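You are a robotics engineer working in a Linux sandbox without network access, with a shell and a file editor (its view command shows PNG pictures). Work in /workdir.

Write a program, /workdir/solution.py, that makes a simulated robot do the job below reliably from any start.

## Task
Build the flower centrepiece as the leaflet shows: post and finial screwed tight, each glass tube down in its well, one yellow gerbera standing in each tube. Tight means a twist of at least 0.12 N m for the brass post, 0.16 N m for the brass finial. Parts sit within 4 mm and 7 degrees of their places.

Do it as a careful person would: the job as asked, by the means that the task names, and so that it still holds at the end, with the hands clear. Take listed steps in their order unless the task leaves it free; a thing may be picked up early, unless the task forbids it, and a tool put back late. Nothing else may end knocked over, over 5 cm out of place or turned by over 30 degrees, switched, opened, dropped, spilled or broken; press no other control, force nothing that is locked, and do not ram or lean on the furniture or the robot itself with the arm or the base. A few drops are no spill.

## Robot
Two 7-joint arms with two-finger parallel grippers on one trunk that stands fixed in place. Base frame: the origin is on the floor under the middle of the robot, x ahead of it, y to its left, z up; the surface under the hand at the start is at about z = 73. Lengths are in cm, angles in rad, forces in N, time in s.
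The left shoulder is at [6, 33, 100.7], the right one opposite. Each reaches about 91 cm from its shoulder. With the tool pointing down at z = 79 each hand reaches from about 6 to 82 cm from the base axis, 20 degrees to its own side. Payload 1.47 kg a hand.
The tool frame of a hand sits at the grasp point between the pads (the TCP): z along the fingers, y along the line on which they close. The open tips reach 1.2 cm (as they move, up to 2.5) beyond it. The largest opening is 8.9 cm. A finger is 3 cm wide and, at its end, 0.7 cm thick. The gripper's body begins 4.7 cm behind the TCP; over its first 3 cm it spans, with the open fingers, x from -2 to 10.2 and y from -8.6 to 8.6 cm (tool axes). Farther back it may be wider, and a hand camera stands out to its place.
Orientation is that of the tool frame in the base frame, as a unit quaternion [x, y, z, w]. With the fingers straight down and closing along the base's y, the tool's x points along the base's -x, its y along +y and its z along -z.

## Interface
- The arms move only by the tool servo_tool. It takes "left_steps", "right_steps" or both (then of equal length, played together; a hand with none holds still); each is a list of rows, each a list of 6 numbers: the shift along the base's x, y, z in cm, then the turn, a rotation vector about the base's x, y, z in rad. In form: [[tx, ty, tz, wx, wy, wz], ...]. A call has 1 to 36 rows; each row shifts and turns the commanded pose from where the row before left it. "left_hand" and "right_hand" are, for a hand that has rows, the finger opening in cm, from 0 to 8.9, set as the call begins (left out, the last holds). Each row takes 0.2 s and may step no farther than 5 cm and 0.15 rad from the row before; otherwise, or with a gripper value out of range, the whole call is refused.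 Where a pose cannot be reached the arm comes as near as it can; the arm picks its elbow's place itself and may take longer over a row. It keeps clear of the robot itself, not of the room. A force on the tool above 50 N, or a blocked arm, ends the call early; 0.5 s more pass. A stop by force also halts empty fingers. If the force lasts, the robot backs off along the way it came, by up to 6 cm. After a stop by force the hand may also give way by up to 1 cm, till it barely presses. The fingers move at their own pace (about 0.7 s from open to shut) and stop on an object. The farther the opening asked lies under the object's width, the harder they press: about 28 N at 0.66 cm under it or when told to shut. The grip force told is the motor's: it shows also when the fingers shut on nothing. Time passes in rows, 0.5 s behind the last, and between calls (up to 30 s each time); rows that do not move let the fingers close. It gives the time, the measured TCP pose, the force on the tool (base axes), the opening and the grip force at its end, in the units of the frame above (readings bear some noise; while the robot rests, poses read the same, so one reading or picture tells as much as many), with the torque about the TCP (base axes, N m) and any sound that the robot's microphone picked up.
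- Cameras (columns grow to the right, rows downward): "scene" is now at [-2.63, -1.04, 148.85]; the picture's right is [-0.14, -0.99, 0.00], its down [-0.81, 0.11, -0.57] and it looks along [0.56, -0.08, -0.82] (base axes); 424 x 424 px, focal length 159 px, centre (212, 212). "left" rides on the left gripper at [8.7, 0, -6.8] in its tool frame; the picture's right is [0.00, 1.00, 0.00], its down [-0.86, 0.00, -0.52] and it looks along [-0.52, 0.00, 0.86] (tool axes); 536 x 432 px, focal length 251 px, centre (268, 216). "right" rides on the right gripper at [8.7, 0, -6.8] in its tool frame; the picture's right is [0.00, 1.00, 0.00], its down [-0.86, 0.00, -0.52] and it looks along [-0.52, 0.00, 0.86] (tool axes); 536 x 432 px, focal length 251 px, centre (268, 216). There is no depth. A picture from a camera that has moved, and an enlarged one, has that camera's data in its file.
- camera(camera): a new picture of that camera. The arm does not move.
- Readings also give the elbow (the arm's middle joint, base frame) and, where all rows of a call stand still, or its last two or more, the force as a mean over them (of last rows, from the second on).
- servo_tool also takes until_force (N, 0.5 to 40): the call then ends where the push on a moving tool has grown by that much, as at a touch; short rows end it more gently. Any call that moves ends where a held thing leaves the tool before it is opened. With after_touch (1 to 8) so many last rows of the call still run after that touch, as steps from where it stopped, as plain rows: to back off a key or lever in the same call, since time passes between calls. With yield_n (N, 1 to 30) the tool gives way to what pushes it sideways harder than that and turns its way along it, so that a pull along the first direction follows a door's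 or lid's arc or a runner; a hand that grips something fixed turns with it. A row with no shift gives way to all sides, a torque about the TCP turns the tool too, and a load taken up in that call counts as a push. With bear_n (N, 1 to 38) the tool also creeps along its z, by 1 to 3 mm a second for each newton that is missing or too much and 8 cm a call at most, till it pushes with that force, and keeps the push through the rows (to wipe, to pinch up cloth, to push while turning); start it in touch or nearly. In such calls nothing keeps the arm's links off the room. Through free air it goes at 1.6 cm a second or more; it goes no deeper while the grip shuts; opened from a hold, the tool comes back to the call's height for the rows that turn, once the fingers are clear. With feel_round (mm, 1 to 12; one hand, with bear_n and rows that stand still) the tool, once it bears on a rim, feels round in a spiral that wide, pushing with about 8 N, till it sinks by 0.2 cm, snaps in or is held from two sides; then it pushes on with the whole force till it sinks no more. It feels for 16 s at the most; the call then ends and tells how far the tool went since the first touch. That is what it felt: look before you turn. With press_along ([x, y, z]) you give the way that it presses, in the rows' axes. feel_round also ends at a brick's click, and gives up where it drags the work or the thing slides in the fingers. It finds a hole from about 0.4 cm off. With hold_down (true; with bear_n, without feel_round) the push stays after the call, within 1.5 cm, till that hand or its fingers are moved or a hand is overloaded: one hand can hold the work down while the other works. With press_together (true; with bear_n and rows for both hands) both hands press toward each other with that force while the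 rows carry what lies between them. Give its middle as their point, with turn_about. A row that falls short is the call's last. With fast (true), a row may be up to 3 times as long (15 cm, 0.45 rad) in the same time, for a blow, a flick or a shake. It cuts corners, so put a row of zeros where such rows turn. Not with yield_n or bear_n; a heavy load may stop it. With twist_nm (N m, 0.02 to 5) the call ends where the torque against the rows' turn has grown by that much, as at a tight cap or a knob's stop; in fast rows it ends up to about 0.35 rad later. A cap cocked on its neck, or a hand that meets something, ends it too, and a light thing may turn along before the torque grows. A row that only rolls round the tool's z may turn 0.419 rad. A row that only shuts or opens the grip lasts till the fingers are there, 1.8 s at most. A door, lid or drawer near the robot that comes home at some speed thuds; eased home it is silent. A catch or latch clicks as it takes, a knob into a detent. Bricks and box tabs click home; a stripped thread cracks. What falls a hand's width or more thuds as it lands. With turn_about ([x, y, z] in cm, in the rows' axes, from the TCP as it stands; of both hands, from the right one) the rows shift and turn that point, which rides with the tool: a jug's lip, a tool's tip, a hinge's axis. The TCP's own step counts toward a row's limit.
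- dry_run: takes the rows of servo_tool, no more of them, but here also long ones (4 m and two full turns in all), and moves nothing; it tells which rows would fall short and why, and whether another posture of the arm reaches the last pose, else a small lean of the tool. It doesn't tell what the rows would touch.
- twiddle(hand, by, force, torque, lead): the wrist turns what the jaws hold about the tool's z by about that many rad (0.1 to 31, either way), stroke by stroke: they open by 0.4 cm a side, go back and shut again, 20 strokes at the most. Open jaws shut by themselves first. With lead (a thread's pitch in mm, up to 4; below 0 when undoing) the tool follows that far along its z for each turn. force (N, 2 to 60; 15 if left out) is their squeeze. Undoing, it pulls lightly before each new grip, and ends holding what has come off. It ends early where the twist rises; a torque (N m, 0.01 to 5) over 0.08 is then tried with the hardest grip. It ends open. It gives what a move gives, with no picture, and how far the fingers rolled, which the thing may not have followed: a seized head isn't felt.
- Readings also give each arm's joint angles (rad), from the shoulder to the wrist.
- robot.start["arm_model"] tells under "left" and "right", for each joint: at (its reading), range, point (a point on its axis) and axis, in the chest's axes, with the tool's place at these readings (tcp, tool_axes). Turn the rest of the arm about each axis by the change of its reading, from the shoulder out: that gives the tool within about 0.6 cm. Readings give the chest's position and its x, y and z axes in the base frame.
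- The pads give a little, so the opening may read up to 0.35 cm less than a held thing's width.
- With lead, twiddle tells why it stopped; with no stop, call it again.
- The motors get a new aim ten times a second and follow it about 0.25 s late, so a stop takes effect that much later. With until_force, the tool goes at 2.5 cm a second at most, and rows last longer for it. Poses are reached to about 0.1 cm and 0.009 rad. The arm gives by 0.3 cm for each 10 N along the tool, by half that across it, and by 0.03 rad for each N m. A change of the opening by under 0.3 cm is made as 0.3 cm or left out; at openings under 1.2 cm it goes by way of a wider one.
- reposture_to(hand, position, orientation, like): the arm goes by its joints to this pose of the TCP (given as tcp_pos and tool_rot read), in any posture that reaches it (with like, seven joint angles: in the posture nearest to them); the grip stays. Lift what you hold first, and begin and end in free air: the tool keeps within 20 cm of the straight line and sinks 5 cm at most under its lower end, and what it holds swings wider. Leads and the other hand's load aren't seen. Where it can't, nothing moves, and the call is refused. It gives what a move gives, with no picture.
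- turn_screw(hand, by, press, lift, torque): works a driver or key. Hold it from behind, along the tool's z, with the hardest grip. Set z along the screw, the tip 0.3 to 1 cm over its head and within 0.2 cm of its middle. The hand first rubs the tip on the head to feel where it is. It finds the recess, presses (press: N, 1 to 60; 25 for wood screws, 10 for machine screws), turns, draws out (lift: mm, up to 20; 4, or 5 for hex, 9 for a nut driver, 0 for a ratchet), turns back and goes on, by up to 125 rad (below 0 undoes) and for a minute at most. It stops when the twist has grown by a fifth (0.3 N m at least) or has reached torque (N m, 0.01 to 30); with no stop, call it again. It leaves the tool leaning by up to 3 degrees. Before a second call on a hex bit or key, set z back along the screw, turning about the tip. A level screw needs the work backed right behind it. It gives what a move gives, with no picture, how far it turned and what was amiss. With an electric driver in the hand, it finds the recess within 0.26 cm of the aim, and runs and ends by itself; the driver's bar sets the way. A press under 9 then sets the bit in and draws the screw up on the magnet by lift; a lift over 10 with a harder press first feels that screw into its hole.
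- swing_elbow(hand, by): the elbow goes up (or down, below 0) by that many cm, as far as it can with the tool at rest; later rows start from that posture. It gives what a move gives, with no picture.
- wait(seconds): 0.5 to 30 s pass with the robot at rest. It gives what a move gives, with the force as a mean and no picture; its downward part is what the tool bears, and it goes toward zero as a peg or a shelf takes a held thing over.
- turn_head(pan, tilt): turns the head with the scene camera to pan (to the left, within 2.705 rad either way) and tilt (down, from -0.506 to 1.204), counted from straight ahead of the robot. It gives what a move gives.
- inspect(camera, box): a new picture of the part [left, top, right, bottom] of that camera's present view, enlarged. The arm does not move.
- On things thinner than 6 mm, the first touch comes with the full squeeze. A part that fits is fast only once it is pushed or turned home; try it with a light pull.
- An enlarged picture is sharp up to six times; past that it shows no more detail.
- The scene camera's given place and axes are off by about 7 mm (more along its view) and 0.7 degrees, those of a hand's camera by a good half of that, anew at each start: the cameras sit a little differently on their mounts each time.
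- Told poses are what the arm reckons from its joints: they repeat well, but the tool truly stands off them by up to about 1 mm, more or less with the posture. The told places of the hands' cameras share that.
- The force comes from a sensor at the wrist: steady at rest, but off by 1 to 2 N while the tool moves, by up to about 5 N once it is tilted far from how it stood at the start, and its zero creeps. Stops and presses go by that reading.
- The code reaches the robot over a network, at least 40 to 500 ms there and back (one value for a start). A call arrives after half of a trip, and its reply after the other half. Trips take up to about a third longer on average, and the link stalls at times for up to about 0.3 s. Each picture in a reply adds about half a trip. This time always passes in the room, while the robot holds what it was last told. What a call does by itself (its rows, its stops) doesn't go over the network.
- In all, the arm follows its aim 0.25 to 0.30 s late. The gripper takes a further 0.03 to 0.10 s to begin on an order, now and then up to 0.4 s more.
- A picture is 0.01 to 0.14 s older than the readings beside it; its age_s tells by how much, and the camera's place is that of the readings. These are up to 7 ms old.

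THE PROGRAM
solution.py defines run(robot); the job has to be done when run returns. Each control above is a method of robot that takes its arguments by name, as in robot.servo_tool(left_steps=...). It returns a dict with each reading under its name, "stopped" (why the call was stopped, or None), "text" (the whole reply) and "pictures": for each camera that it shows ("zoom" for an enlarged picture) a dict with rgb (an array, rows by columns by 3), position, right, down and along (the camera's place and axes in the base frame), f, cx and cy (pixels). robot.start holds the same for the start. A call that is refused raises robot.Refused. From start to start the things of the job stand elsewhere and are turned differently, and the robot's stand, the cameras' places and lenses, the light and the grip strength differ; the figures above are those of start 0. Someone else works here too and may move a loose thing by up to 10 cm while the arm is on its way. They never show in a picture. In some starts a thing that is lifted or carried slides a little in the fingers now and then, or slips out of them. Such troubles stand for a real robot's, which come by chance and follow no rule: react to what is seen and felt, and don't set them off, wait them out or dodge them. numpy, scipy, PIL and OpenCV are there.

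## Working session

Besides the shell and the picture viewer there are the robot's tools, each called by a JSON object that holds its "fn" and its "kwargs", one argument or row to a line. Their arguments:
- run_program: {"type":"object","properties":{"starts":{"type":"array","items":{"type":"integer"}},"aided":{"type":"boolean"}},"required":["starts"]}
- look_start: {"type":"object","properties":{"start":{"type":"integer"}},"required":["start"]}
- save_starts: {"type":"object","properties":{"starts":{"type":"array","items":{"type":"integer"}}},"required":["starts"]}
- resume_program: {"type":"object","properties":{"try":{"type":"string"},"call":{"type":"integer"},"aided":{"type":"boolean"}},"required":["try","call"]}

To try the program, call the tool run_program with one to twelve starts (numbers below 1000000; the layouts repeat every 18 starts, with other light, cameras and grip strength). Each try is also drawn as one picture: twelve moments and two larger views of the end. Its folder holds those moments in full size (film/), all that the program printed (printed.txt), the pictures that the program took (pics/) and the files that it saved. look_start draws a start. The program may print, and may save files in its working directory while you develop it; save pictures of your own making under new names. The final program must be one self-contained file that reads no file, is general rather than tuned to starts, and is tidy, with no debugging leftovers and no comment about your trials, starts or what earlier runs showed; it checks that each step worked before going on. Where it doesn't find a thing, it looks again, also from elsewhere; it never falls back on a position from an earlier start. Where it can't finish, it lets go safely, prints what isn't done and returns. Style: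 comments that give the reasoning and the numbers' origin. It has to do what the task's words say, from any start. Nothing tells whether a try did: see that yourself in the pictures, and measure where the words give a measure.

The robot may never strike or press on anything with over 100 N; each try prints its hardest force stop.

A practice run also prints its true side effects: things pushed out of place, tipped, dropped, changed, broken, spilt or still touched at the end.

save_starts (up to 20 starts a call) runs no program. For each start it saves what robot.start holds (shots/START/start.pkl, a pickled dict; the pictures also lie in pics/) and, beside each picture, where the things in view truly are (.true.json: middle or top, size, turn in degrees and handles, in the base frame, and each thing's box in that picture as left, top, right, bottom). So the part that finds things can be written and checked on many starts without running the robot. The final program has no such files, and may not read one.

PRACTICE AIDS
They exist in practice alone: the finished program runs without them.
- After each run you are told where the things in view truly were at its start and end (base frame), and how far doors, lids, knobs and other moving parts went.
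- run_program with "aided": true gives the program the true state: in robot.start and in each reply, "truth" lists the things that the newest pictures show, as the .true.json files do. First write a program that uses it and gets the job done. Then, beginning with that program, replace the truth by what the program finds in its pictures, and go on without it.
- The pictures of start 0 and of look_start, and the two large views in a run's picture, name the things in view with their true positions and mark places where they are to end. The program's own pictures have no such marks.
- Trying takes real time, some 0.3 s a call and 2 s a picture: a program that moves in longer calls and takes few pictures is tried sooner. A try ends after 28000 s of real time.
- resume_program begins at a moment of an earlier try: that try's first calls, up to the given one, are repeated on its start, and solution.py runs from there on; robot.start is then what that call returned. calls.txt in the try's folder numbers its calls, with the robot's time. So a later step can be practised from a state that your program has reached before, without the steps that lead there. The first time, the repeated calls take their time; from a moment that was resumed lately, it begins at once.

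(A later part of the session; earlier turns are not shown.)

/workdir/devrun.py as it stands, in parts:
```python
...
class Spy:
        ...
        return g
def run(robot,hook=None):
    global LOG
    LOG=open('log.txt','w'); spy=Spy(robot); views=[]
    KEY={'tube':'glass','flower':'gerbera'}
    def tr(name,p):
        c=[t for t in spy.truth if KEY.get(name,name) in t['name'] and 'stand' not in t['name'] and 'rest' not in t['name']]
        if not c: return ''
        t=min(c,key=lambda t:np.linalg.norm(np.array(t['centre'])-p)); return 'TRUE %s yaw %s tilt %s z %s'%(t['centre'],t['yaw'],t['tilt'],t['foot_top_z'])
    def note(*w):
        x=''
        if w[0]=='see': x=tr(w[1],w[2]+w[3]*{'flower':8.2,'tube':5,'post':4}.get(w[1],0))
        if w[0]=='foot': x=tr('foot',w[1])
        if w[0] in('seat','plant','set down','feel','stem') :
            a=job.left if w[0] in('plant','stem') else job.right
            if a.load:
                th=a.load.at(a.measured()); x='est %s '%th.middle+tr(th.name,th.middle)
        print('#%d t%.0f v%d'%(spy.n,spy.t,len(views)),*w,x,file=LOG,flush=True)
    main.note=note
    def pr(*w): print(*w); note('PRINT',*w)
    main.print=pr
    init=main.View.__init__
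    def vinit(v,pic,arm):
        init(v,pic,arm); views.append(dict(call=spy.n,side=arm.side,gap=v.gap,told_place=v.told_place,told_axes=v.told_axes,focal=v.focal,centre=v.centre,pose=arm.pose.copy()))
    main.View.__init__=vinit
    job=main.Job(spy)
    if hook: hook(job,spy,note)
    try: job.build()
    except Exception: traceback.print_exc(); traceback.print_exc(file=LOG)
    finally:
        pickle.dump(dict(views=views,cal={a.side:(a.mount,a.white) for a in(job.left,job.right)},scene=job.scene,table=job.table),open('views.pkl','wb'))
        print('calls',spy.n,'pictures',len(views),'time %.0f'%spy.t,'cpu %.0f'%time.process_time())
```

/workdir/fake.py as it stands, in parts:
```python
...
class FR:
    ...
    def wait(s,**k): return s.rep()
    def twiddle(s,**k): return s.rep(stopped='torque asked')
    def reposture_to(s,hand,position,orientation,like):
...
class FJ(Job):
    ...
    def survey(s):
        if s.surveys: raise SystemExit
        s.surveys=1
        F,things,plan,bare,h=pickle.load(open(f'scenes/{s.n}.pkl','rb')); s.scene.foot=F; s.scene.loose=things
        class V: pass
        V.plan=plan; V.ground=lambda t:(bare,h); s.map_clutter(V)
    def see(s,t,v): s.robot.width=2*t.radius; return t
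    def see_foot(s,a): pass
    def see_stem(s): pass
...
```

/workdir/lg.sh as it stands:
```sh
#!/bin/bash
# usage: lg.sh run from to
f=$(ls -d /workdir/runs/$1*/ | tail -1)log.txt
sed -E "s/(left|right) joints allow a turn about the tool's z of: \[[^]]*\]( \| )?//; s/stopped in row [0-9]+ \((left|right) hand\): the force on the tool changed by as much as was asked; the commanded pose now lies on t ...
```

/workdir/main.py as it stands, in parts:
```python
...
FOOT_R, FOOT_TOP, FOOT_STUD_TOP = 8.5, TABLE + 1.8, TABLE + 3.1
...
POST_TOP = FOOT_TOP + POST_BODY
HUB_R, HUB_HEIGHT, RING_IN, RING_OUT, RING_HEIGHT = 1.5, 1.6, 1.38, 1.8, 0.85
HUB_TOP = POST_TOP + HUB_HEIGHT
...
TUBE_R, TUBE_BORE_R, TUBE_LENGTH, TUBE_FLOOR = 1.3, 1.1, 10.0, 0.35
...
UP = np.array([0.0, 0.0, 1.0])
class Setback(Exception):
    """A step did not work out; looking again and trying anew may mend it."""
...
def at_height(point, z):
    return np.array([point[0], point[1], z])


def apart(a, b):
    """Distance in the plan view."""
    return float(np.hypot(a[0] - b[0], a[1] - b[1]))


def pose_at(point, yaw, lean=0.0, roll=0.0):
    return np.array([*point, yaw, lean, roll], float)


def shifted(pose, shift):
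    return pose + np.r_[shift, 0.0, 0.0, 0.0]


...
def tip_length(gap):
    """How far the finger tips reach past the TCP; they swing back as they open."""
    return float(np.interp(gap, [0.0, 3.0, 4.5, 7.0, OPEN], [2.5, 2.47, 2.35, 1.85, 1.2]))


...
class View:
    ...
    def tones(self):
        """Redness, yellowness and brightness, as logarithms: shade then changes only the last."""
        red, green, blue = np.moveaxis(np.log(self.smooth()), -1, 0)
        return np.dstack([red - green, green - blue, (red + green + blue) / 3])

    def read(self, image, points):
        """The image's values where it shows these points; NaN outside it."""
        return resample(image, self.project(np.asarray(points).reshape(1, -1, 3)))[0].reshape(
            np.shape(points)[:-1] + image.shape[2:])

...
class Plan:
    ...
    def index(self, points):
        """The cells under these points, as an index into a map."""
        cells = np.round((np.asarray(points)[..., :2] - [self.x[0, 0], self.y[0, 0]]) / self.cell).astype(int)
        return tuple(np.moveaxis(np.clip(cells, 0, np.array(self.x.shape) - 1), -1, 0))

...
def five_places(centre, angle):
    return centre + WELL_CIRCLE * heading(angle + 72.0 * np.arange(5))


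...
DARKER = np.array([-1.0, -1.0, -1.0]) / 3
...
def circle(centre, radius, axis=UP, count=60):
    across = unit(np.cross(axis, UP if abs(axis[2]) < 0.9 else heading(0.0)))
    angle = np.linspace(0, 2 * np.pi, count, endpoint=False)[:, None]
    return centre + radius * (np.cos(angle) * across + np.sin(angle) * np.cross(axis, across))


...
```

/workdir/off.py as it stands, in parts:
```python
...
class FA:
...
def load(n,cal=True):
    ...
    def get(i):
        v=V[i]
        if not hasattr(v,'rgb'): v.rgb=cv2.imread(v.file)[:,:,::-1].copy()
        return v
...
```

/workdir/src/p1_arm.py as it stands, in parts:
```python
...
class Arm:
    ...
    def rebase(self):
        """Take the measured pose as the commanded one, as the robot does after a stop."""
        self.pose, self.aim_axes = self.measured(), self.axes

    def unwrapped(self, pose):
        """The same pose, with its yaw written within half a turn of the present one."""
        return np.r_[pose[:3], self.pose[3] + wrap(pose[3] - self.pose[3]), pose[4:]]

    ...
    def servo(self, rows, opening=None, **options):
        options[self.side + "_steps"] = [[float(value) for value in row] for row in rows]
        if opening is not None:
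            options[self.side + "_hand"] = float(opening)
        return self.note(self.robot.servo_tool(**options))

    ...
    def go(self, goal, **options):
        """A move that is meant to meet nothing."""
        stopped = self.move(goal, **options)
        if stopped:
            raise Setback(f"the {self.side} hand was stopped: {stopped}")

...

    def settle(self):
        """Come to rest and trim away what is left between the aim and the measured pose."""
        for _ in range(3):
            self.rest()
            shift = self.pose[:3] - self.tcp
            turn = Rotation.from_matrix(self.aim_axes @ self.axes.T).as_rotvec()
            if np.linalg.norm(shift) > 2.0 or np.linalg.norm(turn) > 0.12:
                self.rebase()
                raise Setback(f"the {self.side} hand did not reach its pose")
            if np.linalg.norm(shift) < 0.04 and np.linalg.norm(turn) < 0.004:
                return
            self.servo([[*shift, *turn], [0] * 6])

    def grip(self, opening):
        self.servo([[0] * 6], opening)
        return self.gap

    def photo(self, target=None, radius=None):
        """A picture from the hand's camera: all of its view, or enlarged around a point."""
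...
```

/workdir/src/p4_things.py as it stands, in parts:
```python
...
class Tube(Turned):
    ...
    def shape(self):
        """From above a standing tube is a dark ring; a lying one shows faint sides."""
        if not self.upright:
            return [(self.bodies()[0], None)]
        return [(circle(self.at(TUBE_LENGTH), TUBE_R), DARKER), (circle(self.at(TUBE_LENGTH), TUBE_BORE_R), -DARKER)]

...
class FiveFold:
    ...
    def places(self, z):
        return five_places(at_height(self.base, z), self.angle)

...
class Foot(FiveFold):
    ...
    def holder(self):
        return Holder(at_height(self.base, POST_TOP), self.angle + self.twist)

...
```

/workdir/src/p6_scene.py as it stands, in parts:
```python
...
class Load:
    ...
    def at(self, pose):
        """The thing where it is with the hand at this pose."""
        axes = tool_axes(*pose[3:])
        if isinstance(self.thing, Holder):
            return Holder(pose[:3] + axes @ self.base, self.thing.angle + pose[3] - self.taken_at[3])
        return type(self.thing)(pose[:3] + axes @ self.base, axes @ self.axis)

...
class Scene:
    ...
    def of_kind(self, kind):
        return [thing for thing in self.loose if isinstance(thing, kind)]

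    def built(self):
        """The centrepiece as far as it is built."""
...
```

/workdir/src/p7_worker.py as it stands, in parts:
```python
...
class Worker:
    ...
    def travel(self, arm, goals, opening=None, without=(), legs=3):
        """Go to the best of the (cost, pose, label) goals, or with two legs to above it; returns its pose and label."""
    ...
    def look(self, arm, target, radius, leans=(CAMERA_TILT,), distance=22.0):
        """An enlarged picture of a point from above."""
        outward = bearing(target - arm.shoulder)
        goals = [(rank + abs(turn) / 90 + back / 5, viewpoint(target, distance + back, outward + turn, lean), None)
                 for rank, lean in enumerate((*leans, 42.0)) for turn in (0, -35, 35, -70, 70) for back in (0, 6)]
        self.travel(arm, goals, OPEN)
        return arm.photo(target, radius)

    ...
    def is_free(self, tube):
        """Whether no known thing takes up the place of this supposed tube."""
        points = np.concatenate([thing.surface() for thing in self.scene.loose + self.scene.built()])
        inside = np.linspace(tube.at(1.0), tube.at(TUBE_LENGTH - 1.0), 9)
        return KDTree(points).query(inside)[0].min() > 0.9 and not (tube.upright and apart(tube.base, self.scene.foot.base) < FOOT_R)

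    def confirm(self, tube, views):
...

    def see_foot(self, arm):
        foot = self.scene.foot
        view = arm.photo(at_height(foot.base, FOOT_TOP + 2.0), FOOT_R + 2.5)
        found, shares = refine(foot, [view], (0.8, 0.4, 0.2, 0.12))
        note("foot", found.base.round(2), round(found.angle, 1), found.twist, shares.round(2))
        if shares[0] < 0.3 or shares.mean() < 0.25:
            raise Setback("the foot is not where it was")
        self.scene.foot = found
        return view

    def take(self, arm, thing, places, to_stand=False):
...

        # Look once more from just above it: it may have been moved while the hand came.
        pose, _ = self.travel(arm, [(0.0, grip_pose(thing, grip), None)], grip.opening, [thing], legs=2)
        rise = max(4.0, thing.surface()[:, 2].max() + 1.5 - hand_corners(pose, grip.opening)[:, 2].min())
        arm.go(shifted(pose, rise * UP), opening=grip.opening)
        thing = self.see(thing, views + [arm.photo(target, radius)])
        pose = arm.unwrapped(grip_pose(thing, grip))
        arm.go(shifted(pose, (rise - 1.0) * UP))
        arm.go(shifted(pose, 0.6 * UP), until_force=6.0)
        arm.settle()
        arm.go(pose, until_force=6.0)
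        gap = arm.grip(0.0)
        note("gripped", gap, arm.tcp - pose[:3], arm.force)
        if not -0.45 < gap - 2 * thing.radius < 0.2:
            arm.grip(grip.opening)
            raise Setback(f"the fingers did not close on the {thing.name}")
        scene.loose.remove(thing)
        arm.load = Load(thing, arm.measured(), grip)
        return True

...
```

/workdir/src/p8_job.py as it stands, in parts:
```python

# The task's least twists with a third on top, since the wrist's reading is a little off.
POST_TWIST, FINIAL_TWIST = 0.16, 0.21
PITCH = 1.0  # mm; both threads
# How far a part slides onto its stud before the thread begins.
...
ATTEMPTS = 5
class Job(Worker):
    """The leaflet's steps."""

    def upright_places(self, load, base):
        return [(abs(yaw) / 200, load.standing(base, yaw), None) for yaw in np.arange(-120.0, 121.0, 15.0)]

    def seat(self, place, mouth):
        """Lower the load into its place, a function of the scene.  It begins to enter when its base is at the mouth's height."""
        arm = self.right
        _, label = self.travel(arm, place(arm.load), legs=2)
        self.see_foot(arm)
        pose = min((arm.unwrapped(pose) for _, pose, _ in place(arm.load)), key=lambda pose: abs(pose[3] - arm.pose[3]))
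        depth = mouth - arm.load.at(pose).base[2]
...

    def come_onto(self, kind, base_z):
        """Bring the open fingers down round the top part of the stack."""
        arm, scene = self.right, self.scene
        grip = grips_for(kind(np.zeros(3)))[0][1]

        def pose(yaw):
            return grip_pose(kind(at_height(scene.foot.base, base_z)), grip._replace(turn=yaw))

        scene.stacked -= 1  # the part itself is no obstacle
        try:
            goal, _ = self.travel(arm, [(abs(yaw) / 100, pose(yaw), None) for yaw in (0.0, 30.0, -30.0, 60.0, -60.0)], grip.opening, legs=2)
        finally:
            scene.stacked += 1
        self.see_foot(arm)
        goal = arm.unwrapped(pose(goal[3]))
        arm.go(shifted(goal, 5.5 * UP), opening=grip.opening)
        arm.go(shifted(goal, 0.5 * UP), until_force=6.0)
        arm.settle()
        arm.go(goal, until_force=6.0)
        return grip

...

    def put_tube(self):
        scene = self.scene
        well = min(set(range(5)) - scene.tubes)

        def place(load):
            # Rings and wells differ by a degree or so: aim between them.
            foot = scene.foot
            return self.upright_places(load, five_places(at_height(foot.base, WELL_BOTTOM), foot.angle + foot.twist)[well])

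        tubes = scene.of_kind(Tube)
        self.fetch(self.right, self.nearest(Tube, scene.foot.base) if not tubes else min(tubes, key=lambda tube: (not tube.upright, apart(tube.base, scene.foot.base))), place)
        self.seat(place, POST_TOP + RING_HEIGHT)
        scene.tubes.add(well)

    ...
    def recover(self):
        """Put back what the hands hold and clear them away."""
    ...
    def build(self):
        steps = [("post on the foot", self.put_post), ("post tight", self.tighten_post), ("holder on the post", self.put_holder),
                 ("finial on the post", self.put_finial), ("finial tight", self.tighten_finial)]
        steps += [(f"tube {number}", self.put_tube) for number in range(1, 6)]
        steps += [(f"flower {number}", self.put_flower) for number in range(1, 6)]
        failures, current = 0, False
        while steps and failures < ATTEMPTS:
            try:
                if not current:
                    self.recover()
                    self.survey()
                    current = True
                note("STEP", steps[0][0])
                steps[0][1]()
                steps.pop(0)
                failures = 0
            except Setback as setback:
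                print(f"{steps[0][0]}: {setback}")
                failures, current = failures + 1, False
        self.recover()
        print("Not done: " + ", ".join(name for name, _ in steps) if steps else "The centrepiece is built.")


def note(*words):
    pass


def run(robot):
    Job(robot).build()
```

View /workdir/view/a.png

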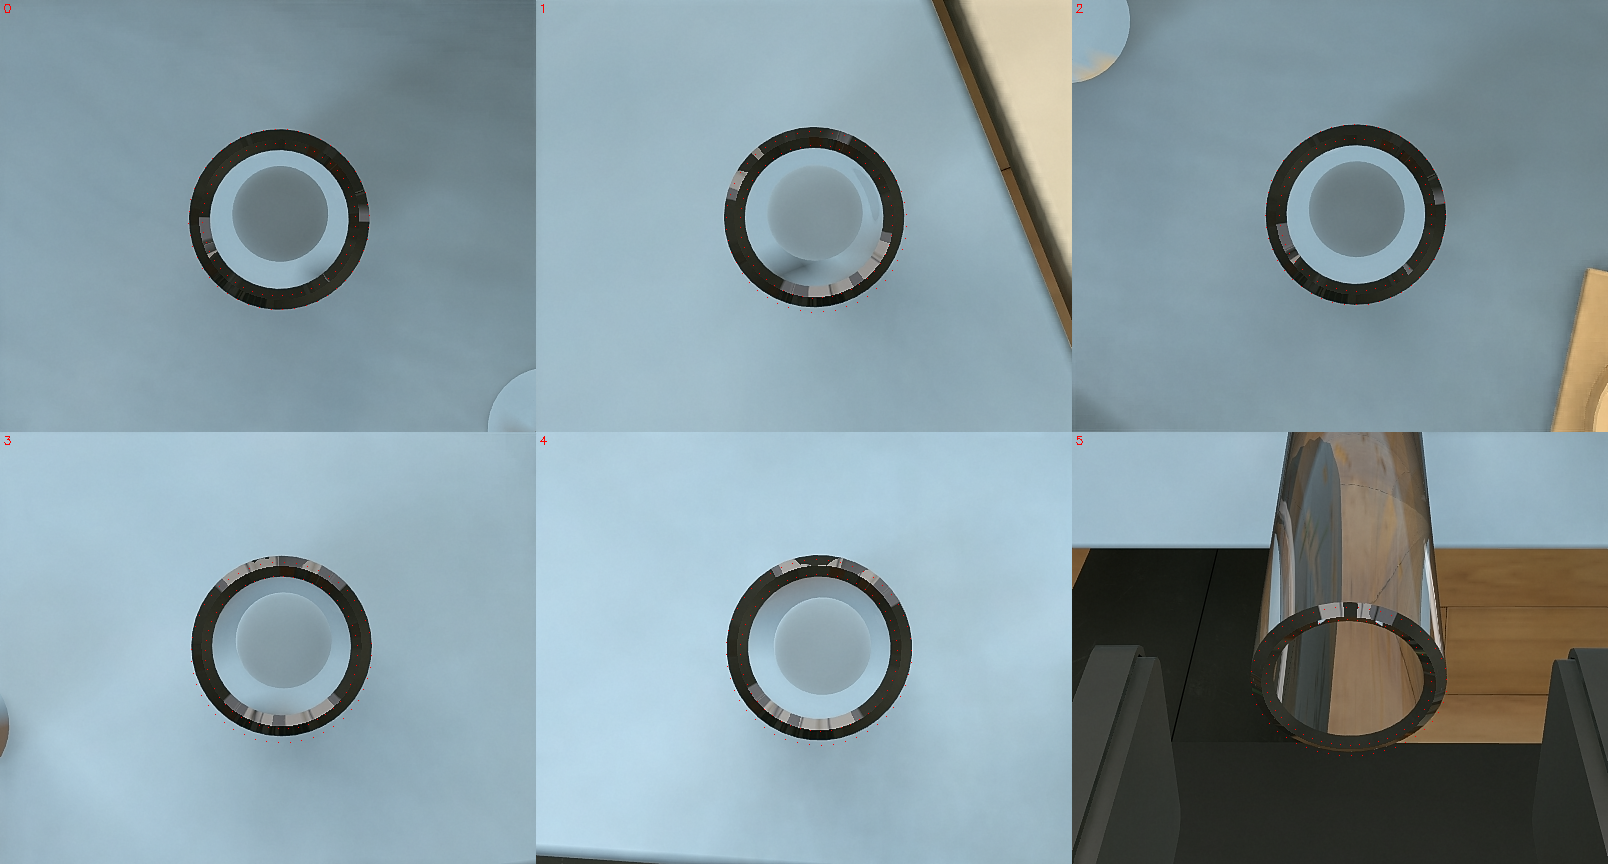

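```bash
cd /workdir; python3 - <<'E'
p='src/p4_things.py'; s=open(p).read()
s=s.replace("        return [(circle(self.at(TUBE_LENGTH), TUBE_R), DARKER), (circle(self.at(TUBE_LENGTH), TUBE_BORE_R), -DARKER)]","        return [(circle(self.at(TUBE_LENGTH), TUBE_R), DARKER)]")
open(p,'w').write(s)
p='src/p1_arm.py'; s=open(p).read()
a=s.index("    def settle"); b=s.index("    def grip(")
s=s[:a]+'''    def settle(self):
        """Trim away what is left between the aim and the measured pose."""
        for _ in range(3):
            shift = self.pose[:3] - self.tcp
            turn = Rotation.from_matrix(self.aim_axes @ self.axes.T).as_rotvec()
            if np.linalg.norm(shift) > 1.5 or np.linalg.norm(turn) > 0.1:
                self.rebase()
                raise Setback(f"the {self.side} hand did not reach its pose")
            if np.linalg.norm(shift[:2]) < 0.05 and np.linalg.norm(turn) < 0.006:
                return
            self.servo([[*shift, *turn], [0] * 6, [0] * 6])

'''+s[b:]
open(p,'w').write(s)
p='src/p7_worker.py'; s=open(p).read()
s=s.replace('''        arm.go(shifted(pose, 0.6 * UP), until_force=6.0)
        arm.settle()
        arm.go(pose, until_force=6.0)
''','''        arm.go(shifted(pose, 0.8 * UP), until_force=6.0)
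        arm.settle()
        arm.go(pose, step=0.4, until_force=6.0)
''')
s=s.replace('''        return KDTree(points).query(inside)[0].min() > 0.9 and not (tube.upright and apart(tube.base, self.scene.foot.base) < FOOT_R)
''','''        if tube.upright:  # from above, the holder's rings and the wells look much like a tube's rim
            return (apart(tube.base, self.scene.foot.base) > FOOT_R
                    and KDTree(points[:, :2]).query(tube.base[:2])[0] > 1.0
                    and all(apart(tube.base, ring) > RING_OUT for holder in self.scene.of_kind(Holder) for ring in holder.places(0.0)))
        return KDTree(points).query(inside)[0].min() > 0.9
''')
open(p,'w').write(s)
p='src/p8_job.py'; s=open(p).read()
s=s.replace('''# The task's least twists with a third on top, since the wrist's reading is a little off.
POST_TWIST, FINIAL_TWIST = 0.16, 0.21
''','''# Twists in N m.  The finial gets half as much again as the task's least.  The post gets more than the
# finial, or it would turn on under the finial's twist and carry the holder's rings away from the wells.
POST_TWIST, FINIAL_TWIST = 0.34, 0.24
MOST_TURN = 2.5  # of the rings from the wells; a tube then leans by as much
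''')
a=s.index("    def come_onto"); b=s.index("    def put_tube")
s=s[:a]+'''    def come_onto(self, part, tips):
        """Bring the open fingers down round a part of the stack, with their tips at this height."""
        arm, scene = self.right, self.scene
        opening = 2 * part.radius + 2.0

        def pose(yaw):
            return pose_at(at_height(scene.foot.base, tips + tip_length(2 * part.radius)), yaw)

        goal, _ = self.travel(arm, [(abs(yaw) / 100, pose(yaw), None) for yaw in (0.0, 30.0, -30.0, 60.0, -60.0)], opening, legs=2)
        self.see_foot(arm)
        goal = arm.unwrapped(pose(goal[3]))
        arm.go(shifted(goal, 5.5 * UP), opening=opening)
        arm.go(shifted(goal, 0.8 * UP), until_force=6.0)
        arm.settle()
        arm.go(goal, step=0.4, until_force=6.0)

    def lift_off(self, part):
        self.right.grip(2 * part.radius + 2.0)
        self.right.go(shifted(self.right.pose, 6.0 * UP))

    def twiddle(self, by, twist):
        """Turn what is between the right fingers; returns whether the twist was reached."""
        reply = self.right.note(self.robot.twiddle(hand="right", by=by, force=20.0, torque=twist, lead=float(np.copysign(PITCH, by))))
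        self.right.rebase()
        note("twiddle", by, twist, reply["stopped"], reply.get("fingers rolled"), self.right.pose.round(2))
        return "rose to the torque" in (reply["stopped"] or "")

    def tighten(self, part, tips, twist):
        """Run a part down its thread (some 25 to 40 rad) to the finial's twist, then give it its own."""
        self.come_onto(part, tips)
        tight = any(self.twiddle(31.0, FINIAL_TWIST) for _ in range(5))
        if tight and twist > FINIAL_TWIST:
            self.twiddle(1.5, twist)  # a weak grip may slip before this, which does no harm
        self.lift_off(part)
        if not tight:
            raise Setback(f"the {part.name} did not come tight")

    def tighten_post(self):
        self.tighten(Post, FOOT_TOP + 3.4, POST_TWIST)

    def align_holder(self):
        """Turn the holder till its rings are over the wells."""
        arm = self.right
        for _ in range(3):
            self.look_at_foot(arm)
            if abs(self.scene.foot.twist) < 0.8:
                return
            self.come_onto(Holder, POST_TOP + RING_HEIGHT + 0.2)
            arm.grip(0.0)
            arm.go(arm.pose - [0, 0, 0, self.scene.foot.twist, 0, 0])
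            self.scene.foot.twist = 0.0
            self.lift_off(Holder)

    def tighten_finial(self):
        for _ in range(3):
            self.tighten(Finial, HUB_TOP + 1.5, FINIAL_TWIST)
            self.look_at_foot(self.right)
            if abs(self.scene.foot.twist) < MOST_TURN:
                return
            self.come_onto(Finial, HUB_TOP + 1.1)
            self.twiddle(-2.5, 0.6)
            self.lift_off(Finial)
            self.align_holder()
        raise Setback("the holder's rings do not stay over the wells")

    def look_at_foot(self, arm):
        """Measure the foot and the holder on it from above."""
        foot = self.scene.foot
        view = self.look(arm, at_height(foot.base, POST_TOP), FOOT_R + 0.5, distance=26.0)
        if foot.twist is not None:  # the holder may have turned by more than a fit can follow
            turns = np.arange(-36.0, 36.0, 4.0)
            dark = [np.nanmean(view.read(view.tones()[..., 2].copy(), np.linspace(at_height(foot.base, POST_TOP + 0.8), five_places(at_height(foot.base, POST_TOP + 0.8), foot.angle + turn), 12)[4:8])) for turn in turns]
            foot.twist = turns[np.argmin(dark)]
        self.see_foot(arm, view)

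'''+s[b:]
s=s.replace('''        failures, current = 0, False
        while steps and failures < ATTEMPTS:
            try:
                if not current:
                    self.recover()
                    self.survey()
                    current = True
                note("STEP", steps[0][0])
                steps[0][1]()
                steps.pop(0)
                failures = 0
            except Setback as setback:
                print(f"{steps[0][0]}: {setback}")
                failures, current = failures + 1, False
        self.recover()
        print("Not done: " + ", ".join(name for name, _ in steps) if steps else "The centrepiece is built.")
''','''        failures = 0
        while self.done < len(steps) and failures < ATTEMPTS:
            name, step = steps[self.done]
            try:
                if not self.surveyed:
                    self.recover()
                    self.survey()
                    self.surveyed = True
                note("STEP", name)
                step()
                self.done, failures = self.done + 1, 0
            except Setback as setback:
                print(f"{name}: {setback}")
                failures, self.surveyed = failures + 1, False
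        self.recover()
        print("Not done: " + ", ".join(name for name, _ in steps[self.done:]) if self.done < len(steps) else "The centrepiece is built.")
''')
s=s.replace('''("holder on the post", self.put_holder),
                 ''','''("holder on the post", self.put_holder),
                 ("rings over the wells", self.align_holder), ''')
s=s.replace('''    """The leaflet's steps."""
''','''    """The leaflet's steps."""

    done, surveyed = 0, False
''')
open(p,'w').write(s)
p='src/p7_worker.py'; s=open(p).read()
s=s.replace('''    def see_foot(self, arm):
        foot = self.scene.foot
        view = arm.photo(''','''    def see_foot(self, arm, view=None):
        foot = self.scene.foot
        view = view or arm.photo(''')
open(p,'w').write(s)
p='src/p6_scene.py'; s=open(p).read()
open(p,'w').write(s)
p='devrun.py'; s=open(p).read()
s=s.replace("def run(robot,hook=None):","def run(robot,hook=None,resume=None,attempts=None):")
s=s.replace('''        print('#%d t%.0f v%d\'''','''        if w[0]=='STEP':
            snaps[spy.n]=pickle.dumps(dict(start=spy.start,job={k:v for k,v in job.__dict__.items() if k not in('robot','left','right') and not callable(v)},arms={a.side:{k:v for k,v in a.__dict__.items() if k!='robot'} for a in(job.left,job.right)}))
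            pickle.dump(snaps,open('snaps.pkl','wb'))
        print('#%d t%.0f v%d\'''')
s=s.replace("    job=main.Job(spy)\n","""    snaps={}
    if resume:
        import glob; S=pickle.loads(pickle.load(open(sorted(glob.glob('/workdir/runs/%s*/snaps.pkl'%resume[0]))[-1],'rb'))[resume[1]]); spy.start=S['start']; spy.n=resume[1]
    job=main.Job(spy)
    if resume:
        job.__dict__.update(S['job'])
        for a in(job.left,job.right): a.__dict__.update(S['arms'][a.side])
    if attempts: main.ATTEMPTS=attempts
""")
open(p,'w').write(s)
p='fake.py'; s=open(p).read()
s=s.replace("    def see_foot(s,a): pass","    def see_foot(s,a,v=None): pass\n    def look_at_foot(s,a): s.look(a,at_height(s.scene.foot.base,POST_TOP),9,distance=26.)").replace("stopped='torque asked'","stopped='rose to the torque'")
open(p,'w').write(s)
E
cat > solution.py <<'E'
import sys; sys.path.insert(0,'/workdir')
import devrun
def run(robot): devrun.run(robot,attempts=1)
E
python3 fake.py 21 | cut -c1-200
```

```text
The centrepiece is built.
21 po(3.0,180,55,0) v po(3.0,0,0,0) ho(1.1,0,0,0) fi(1.1,0,0,0) tu(7.6,0,0,0) tu(7.6,0,0,0) tu(7.6,0,0,0) tu(7.6,0,0,0) tu(7.6,0,0,0) fl(12.1,0,-9,0) >-35 fl(12.1,180,9,-22) >115 fl(11.9,0,-18,0) >-40
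```

{"fn": "run_program", "kwargs": {
  "starts": [21,20],
  "aided": true
}}

```text
start 21: the program ran to its end; ended at 826 s after 378 calls; force stops 0; side effects: none; picture: runs/014_start21/film.png
truly, at the start (base frame, cm): marble foot middle [50.3, -12.3, 74.5], turned 1.0 degrees; five-ring tube holder middle [58.5, -41.3, 73.8], turned 111.0 degrees; glass flower tube middle [33.6, -18.9, 78.0], turned 64.0 degrees; glass flower tube middle [64.0, -20.4, 78.0], turned 2.0 degrees; glass flower tube middle [32.8, -11.6, 78.0], turned 35.0 degrees; glass flower tube middle [43.4, -48.0, 78.0], turned 150.0 degrees; glass flower tube middle [66.5, -13.7, 78.0], turned 97.0 degrees; yellow silk gerbera middle [35.6, 10.6, 75.9], turned -80.0 degrees; yellow silk gerbera middle [41.6, 16.0, 75.9], turned 100.0 degrees; yellow silk gerbera middle [46.5, 9.6, 75.9], turned -80.0 degrees; yellow silk gerbera middle [52.5, 15.0, 75.9], turned 100.0 degrees; yellow silk gerbera middle [57.5, 8.6, 75.9], turned -80.0 degrees; brass post middle [37.7, -3.9, 74.1], turned -50.0 degrees; brass finial middle [38.6, -35.0, 74.4], turned 39.0 degrees; wooden flower rest middle [46.8, 12.5, 74.6], turned -95.0 degrees; wooden tube stand middle [49.0, -27.8, 73.8], turned -90.0 degrees
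truly, at the end (base frame, cm): marble foot middle [50.2, -12.5, 74.5], turned 0.0 degrees; five-ring tube holder middle [50.4, -13.0, 81.2], turned -72.0 degrees; glass flower tube middle [33.6, -18.9, 78.0], turned 64.0 degrees; glass flower tube middle [64.0, -20.4, 78.0], turned 2.0 degrees; glass flower tube middle [32.8, -11.6, 78.0], turned 35.0 degrees; glass flower tube middle [43.4, -48.0, 78.0], turned 150.0 degrees; glass flower tube middle [66.5, -13.7, 78.0], turned 97.0 degrees; yellow silk gerbera middle [35.6, 10.6, 75.9], turned -80.0 degrees; yellow silk gerbera middle [41.6, 16.0, 75.9], turned 100.0 degrees; yellow silk gerbera middle [46.5, 9.6, 75.9], turned -80.0 degrees; yellow silk gerbera middle [52.5, 15.0, 75.9], turned 100.0 degrees; yellow silk gerbera middle [57.5, 8.6, 75.9], turned -80.0 degrees; brass post middle [50.2, -12.5, 78.9], turned 147.0 degrees; brass finial middle [50.2, -12.5, 83.4], turned 88.0 degrees; crank knob middle [37.5, 37.0, 74.7], turned -90.0 degrees; spinner crank middle [37.5, 46.9, 74.4], turned -90.0 degrees
finial tight: the holder's rings do not stay over the wells
Not done: finial tight, tube 1, tube 2, tube 3, tube 4, tube 5, flower 1, flower 2, flower 3, flower 4, flower 5
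calls 378 pictures 65 time 826 cpu 23

start 20: the program ran to its end; ended at 1049 s after 429 calls; force stops 0; side effects: none; picture: runs/014_start20/film.png
truly, at the start (base frame, cm): marble foot middle [59.4, -22.2, 74.5], turned -2.0 degrees; five-ring tube holder middle [63.7, -51.6, 73.8], turned 2.0 degrees; glass flower tube middle [45.2, -21.0, 78.0], turned -86.0 degrees; glass flower tube middle [51.5, -50.4, 78.0], turned -110.0 degrees; glass flower tube middle [72.2, -39.7, 78.0], turned -71.0 degrees; glass flower tube middle [44.6, -54.2, 78.0], turned -44.0 degrees; glass flower tube middle [51.1, -56.4, 78.0], turned 137.0 degrees; yellow silk gerbera middle [44.4, -1.7, 75.9], turned -60.0 degrees; yellow silk gerbera middle [48.2, 5.4, 75.9], turned 120.0 degrees; yellow silk gerbera middle [55.1, 1.0, 75.9], turned -60.0 degrees; yellow silk gerbera middle [58.9, 8.2, 75.9], turned 120.0 degrees; yellow silk gerbera middle [65.7, 3.8, 75.9], turned -60.0 degrees; brass post middle [34.1, -37.1, 74.1], turned 137.0 degrees; brass finial middle [49.9, -44.3, 74.4], turned 60.0 degrees; wooden tube stand middle [54.0, -37.8, 73.8], turned -90.0 degrees; wooden flower rest middle [54.3, 3.9, 74.6], turned -75.0 degrees
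truly, at the end (base frame, cm): marble foot middle [59.4, -22.3, 74.5], turned -2.0 degrees; five-ring tube holder middle [60.0, -22.3, 81.1], turned -2.0 degrees; glass flower tube middle [61.5, -16.7, 79.0], turned -57.0 degrees; glass flower tube middle [54.5, -25.6, 79.0], turned -65.0 degrees; glass flower tube middle [54.7, -18.5, 79.0], turned -71.0 degrees; glass flower tube middle [65.3, -22.4, 79.0], turned -44.0 degrees; yellow silk gerbera middle [44.4, -1.7, 75.9], turned -60.0 degrees; yellow silk gerbera middle [48.2, 5.4, 75.9], turned 120.0 degrees; yellow silk gerbera middle [54.9, -25.8, 82.5], turned -8.0 degrees; yellow silk gerbera middle [58.9, 8.2, 75.9], turned 120.0 degrees; yellow silk gerbera middle [65.7, 3.8, 75.9], turned -60.0 degrees; brass finial middle [59.4, -22.3, 83.3], turned -49.0 degrees; brake button middle [41.5, 46.0, 74.2], turned -90.0 degrees; spinner crank middle [42.5, 36.9, 74.4], turned -90.0 degrees; crank knob middle [42.5, 27.0, 74.7], turned -90.0 degrees; wooden tube stand middle [54.0, -37.8, 73.8], turned -90.0 degrees
flower 2: there is no room to take the flower
Not done: flower 2, flower 3, flower 4, flower 5
calls 429 pictures 70 time 1048 cpu 28
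```

```bash
cd /workdir; W=200 ./lg.sh 014_start21 140 400 | grep -v -E "see |grip"
```

```text
#150 t199 v37 foot [ 50.2  -12.33  73.  ] 0.8 None [0.94 0.85 0.44 0.81 0.85 0.69] TRUE [50.3, -12.3, 74.5] yaw 1.0 tilt 0 z [73.0, 76.1]
#156 t208 v37 seat True [-0.03 -0.03 -0.1 ] [ 0.4 -0.1  0.2] est [ 50.18 -12.36  79.15] TRUE [50.3, -12.4, 79.3] yaw -1.0 tilt 0 z [75.2, 83.3]
#158 t210 v37 STEP post tight 
#162 t213 v38 foot [ 50.22 -12.35  73.  ] 0.8 None [1.   0.81 0.46 0.9  0.85 0.73] TRUE [50.3, -12.4, 74.5] yaw 1.0 tilt 0 z [73.0, 76.1]
   #169 twiddle: fingers rolled: 18.675 | strokes: 7
#169 t283 v38 twiddle 31.0 0.24 None 18.675 [  50.27  -12.41   80.4  -170.83    0.55   -0.27] 
   #170 twiddle: fingers rolled: 6.336 | strokes: 5 | stopped: the twist at the wrist rose to the torque asked for
#170 t325 v38 twiddle 31.0 0.24 the twist at the wrist rose to the torque asked for 6.336 [ 50.33 -12.44  80.4  -15.51  -0.79  -0.11] 
   #171 twiddle: fingers rolled: 0.0 | strokes: 2 | stopped: the twist at the wrist rose to the torque asked for
#171 t336 v38 twiddle 1.5 0.34 the twist at the wrist rose to the torque asked for 0.0 [ 50.35 -12.45  80.4  -17.14  -0.81  -0.01] 
#173 t338 v38 STEP holder on the post 
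#191 t358 v41 foot [ 50.21 -12.43  73.  ] 0.7 None [0.79 0.77 0.54 0.44 0.5  0.46] TRUE [50.3, -12.4, 74.5] yaw 1.0 tilt 0 z [73.0, 76.1]
#197 t367 v41 seat True [ 0.02 -0.03  0.02] [0.6 0.3 0.7] est [ 50.21 -12.47  80.32] TRUE [49.8, -12.1, 81.1] yaw 144.0 tilt 0 z [80.3, 81.9]
#199 t369 v41 STEP rings over the wells 
#202 t372 v42 foot [ 50.16 -12.45  73.  ] 0.7 -0.9755362243353005 [0.9  0.5  0.6  0.38 0.44 0.48 0.85 0.85 0.85 0.83 0.85] TRUE [50.3, -12.4, 74.5] yaw 1.0 tilt 0 z [73.0, 76.1]
#205 t375 v43 foot [ 50.23 -12.43  73.  ] 0.7 -0.8805278855418065 [0.92 0.52 0.33 0.5  0.6  0.54 0.94 0.9  0.85 0.8  0.92] TRUE [50.3, -12.4, 74.5] yaw 1.0 tilt 0 z [73.0, 76.1]
#218 t390 v44 foot [ 50.16 -12.44  73.  ] 0.7 0.1888847723937026 [0.85 0.5  0.62 0.38 0.48 0.4  0.81 0.83 0.83 0.83 0.83] TRUE [50.3, -12.4, 74.5] yaw 1.0 tilt 0 z [73.0, 76.1]
#218 t390 v44 STEP finial on the post 
#238 t416 v47 foot [ 50.23 -12.41  73.  ] 0.6 0.16321910934936115 [0.91 0.52 0.4  0.62 0.6  0.48 0.92 0.88 0.75 0.67 0.9 ] TRUE [50.3, -12.4, 74.5] yaw 1.0 tilt 0 z [73.0, 76.1]
#241 t420 v47 seat True [-0.04  0.01  0.33] [0.4 0.1 0.1] est [ 50.19 -12.41  84.23] TRUE [50.3, -12.4, 84.2] yaw 39.0 tilt 0 z [82.8, 85.6]
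   #242 servo_tool: the right tool went since the first touch: [-0.11, -0.13, 0.01] | stopped in row 3 (right hand): it sank and bears again, or is held from two sides; the commanded pose is now the m
#242 t426 v47 feel stopped in row 3 (right hand): it sank and bears again, or is held from two sides; the commanded pose is now the measured one [-0.12 -0.11  0.08] [ 0.4 -0.1  1.5] est [ 50.12 -12.5 
#244 t428 v47 STEP finial tight 
#247 t430 v48 foot [ 50.18 -12.45  73.  ] 0.6 0.13975011644424343 [0.81 0.5  0.46 0.62 0.62 0.65 0.92 0.9  0.7  0.62 0.9 ] TRUE [50.2, -12.5, 74.5] yaw 1.0 tilt 0 z [73.0, 76.1]
   #252 twiddle: fingers rolled: 18.151 | strokes: 7
#252 t499 v48 twiddle 31.0 0.24 None 18.151 [  50.22  -12.45   85.76 -140.85    0.48    0.32] 
   #253 twiddle: fingers rolled: 15.533 | strokes: 6
#253 t559 v48 twiddle 31.0 0.24 None 15.533 [  50.26  -12.49   85.62 -131.07   -0.02   -0.87] 
   #254 twiddle: fingers rolled: 5.585 | strokes: 4 | stopped: the twist at the wrist rose to the torque asked for
#254 t595 v48 twiddle 31.0 0.24 the twist at the wrist rose to the torque asked for 5.585 [ 50.23 -12.48  85.53 -40.75  -1.21   0.29] 
#259 t601 v49 foot [ 50.17 -12.51  73.  ] 0.7 -4.140885854845878 [0.85 0.58 0.56 0.35 0.48 0.52 0.9  0.88 0.9  0.88 0.88] TRUE [50.2, -12.5, 74.5] yaw 1.0 tilt 0 z [73.0, 76.1]
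#262 t605 v50 foot [ 50.18 -12.44  73.  ] 0.6 -3.9138432399860794 [0.79 0.48 0.29 0.62 0.75 0.54 0.92 0.9  0.75 0.86 0.92] TRUE [50.2, -12.5, 74.5] yaw 1.0 tilt 0 z [73.0, 76.1]
   #268 twiddle: fingers rolled: -2.496 | strokes: 2
#268 t624 v50 twiddle -2.5 0.6 None -2.496 [ 50.23 -12.48  85.5  143.17   0.    -0.  ] 
#273 t631 v51 foot [ 50.16 -12.51  73.  ] 0.7 -5.064224140041231 [0.85 0.58 0.56 0.4  0.56 0.58 0.88 0.75 0.67 0.79 0.88] TRUE [50.2, -12.5, 74.5] yaw 1.0 tilt 0 z [73.0, 76.1]
#276 t635 v52 foot [ 50.15 -12.47  73.  ] 0.7 -4.804224326095337 [0.83 0.46 0.25 0.48 0.52 0.58 0.81 0.94 0.79 0.85 0.92] TRUE [50.2, -12.5, 74.5] yaw 1.0 tilt 0 z [73.0, 76.1]
#289 t650 v53 foot [ 50.18 -12.49  73.  ] 0.6 0.3068918522851609 [0.88 0.54 0.58 0.4  0.48 0.56 0.81 0.88 0.75 0.79 0.83] TRUE [50.2, -12.5, 74.5] yaw 1.0 tilt 0 z [73.0, 76.1]
#292 t653 v54 foot [ 50.14 -12.44  73.  ] 0.7 0.3137957001542054 [0.85 0.5  0.35 0.69 0.5  0.56 0.79 0.88 0.81 0.8  0.9 ] TRUE [50.2, -12.5, 74.5] yaw 1.0 tilt 0 z [73.0, 76.1]
   #297 twiddle: fingers rolled: 2.653 | strokes: 4 | stopped: the twist at the wrist rose to the torque asked for
#297 t685 v54 twiddle 31.0 0.24 the twist at the wrist rose to the torque asked for 2.653 [ 50.23 -12.47  85.87  73.01   0.23   0.12] 
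#302 t690 v55 foot [ 50.17 -12.49  73.  ] 0.2 -4.033931788891392 [0.88 0.52 0.62 0.4  0.54 0.6  0.85 0.9  0.92 0.85 0.85] TRUE [50.2, -12.5, 74.5] yaw 0.0 tilt 0 z [73.0, 76.1]
#305 t694 v56 foot [ 50.21 -12.45  73.  ] 0.1 -3.7825193540502013 [0.79 0.52 0.31 0.52 0.77 0.6  0.88 0.94 0.8  0.85 0.92] TRUE [50.2, -12.5, 74.5] yaw 0.0 tilt 0 z [73.0, 76.1]
   #311 twiddle: fingers rolled: -2.496 | strokes: 2
#311 t712 v56 twiddle -2.5 0.6 None -2.496 [ 50.23 -12.47  85.56 143.17   0.    -0.  ] 
#316 t719 v57 foot [ 50.17 -12.48  73.  ] 0.3 -5.09773340495658 [0.88 0.54 0.58 0.38 0.58 0.52 0.9  0.73 0.62 0.75 0.88] TRUE [50.2, -12.5, 74.5] yaw 0.0 tilt 0 z [73.0, 76.1]
#319 t722 v58 foot [ 50.13 -12.44  73.  ] 0.3 -4.785819361317922 [0.81 0.42 0.27 0.52 0.62 0.67 0.75 0.94 0.8  0.89 0.92] TRUE [50.2, -12.5, 74.5] yaw 0.0 tilt 0 z [73.0, 76.1]
#329 t734 v59 foot [ 50.17 -12.47  73.  ] 0.2 0.1503428540731404 [0.9  0.54 0.6  0.38 0.5  0.5  0.79 0.88 0.71 0.79 0.79] TRUE [50.2, -12.5, 74.5] yaw 0.0 tilt 0 z [73.0, 76.1]
#332 t737 v60 foot [ 50.17 -12.44  73.  ] 0.2 0.1779849919843845 [0.81 0.5  0.38 0.56 0.6  0.52 0.75 0.92 0.85 0.8  0.9 ] TRUE [50.2, -12.5, 74.5] yaw 0.0 tilt 0 z [73.0, 76.1]
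   #339 twiddle: fingers rolled: 2.321 | strokes: 3 | stopped: the twist at the wrist rose to the torque asked for
#339 t763 v60 twiddle 31.0 0.24 the twist at the wrist rose to the torque asked for 2.321 [  50.24  -12.42   85.84 -105.69   -0.23   -0.11] 
#344 t770 v61 foot [ 50.14 -12.45  73.  ] 0.2 -3.970701995294191 [0.85 0.54 0.56 0.31 0.58 0.58 0.9  0.9  0.9  0.88 0.88] TRUE [50.2, -12.5, 74.5] yaw 0.0 tilt 0 z [73.0, 76.1]
#347 t774 v62 foot [ 50.18 -12.43  73.  ] 0.2 -3.7953259116411964 [0.79 0.48 0.29 0.58 0.79 0.67 0.9  0.92 0.81 0.85 0.92] TRUE [50.2, -12.5, 74.5] yaw 0.0 tilt 0 z [73.0, 76.1]
   #354 twiddle: fingers rolled: -2.496 | strokes: 2
#354 t793 v62 twiddle -2.5 0.6 None -2.496 [ 50.28 -12.49  85.5  143.17  -0.11  -0.04] 
#359 t802 v63 foot [ 50.14 -12.46  73.  ] 0.3 -5.185264617479746 [0.88 0.62 0.6  0.35 0.5  0.56 0.9  0.73 0.67 0.81 0.85] TRUE [50.2, -12.5, 74.5] yaw 0.0 tilt 0 z [73.0, 76.1]
#362 t805 v64 foot [ 50.14 -12.45  73.  ] 0.3 -4.923429492459083 [0.79 0.42 0.29 0.52 0.56 0.6  0.81 0.94 0.75 0.89 0.92] TRUE [50.2, -12.5, 74.5] yaw 0.0 tilt 0 z [73.0, 76.1]
#374 t820 v65 foot [ 50.15 -12.47  73.  ] 0.2 -0.034198145264102475 [0.85 0.48 0.6  0.4  0.38 0.54 0.88 0.88 0.73 0.81 0.77] TRUE [50.2, -12.5, 74.5] yaw 0.0 tilt 0 z [73.0, 76.1]
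#374 t820 v65 PRINT finial tight: the holder's rings do not stay over the wells 
#378 t826 v65 PRINT Not done: finial tight, tube 1, tube 2, tube 3, tube 4, tube 5, flower 1, flower 2, flower 3, flower 4, flower 5 
```

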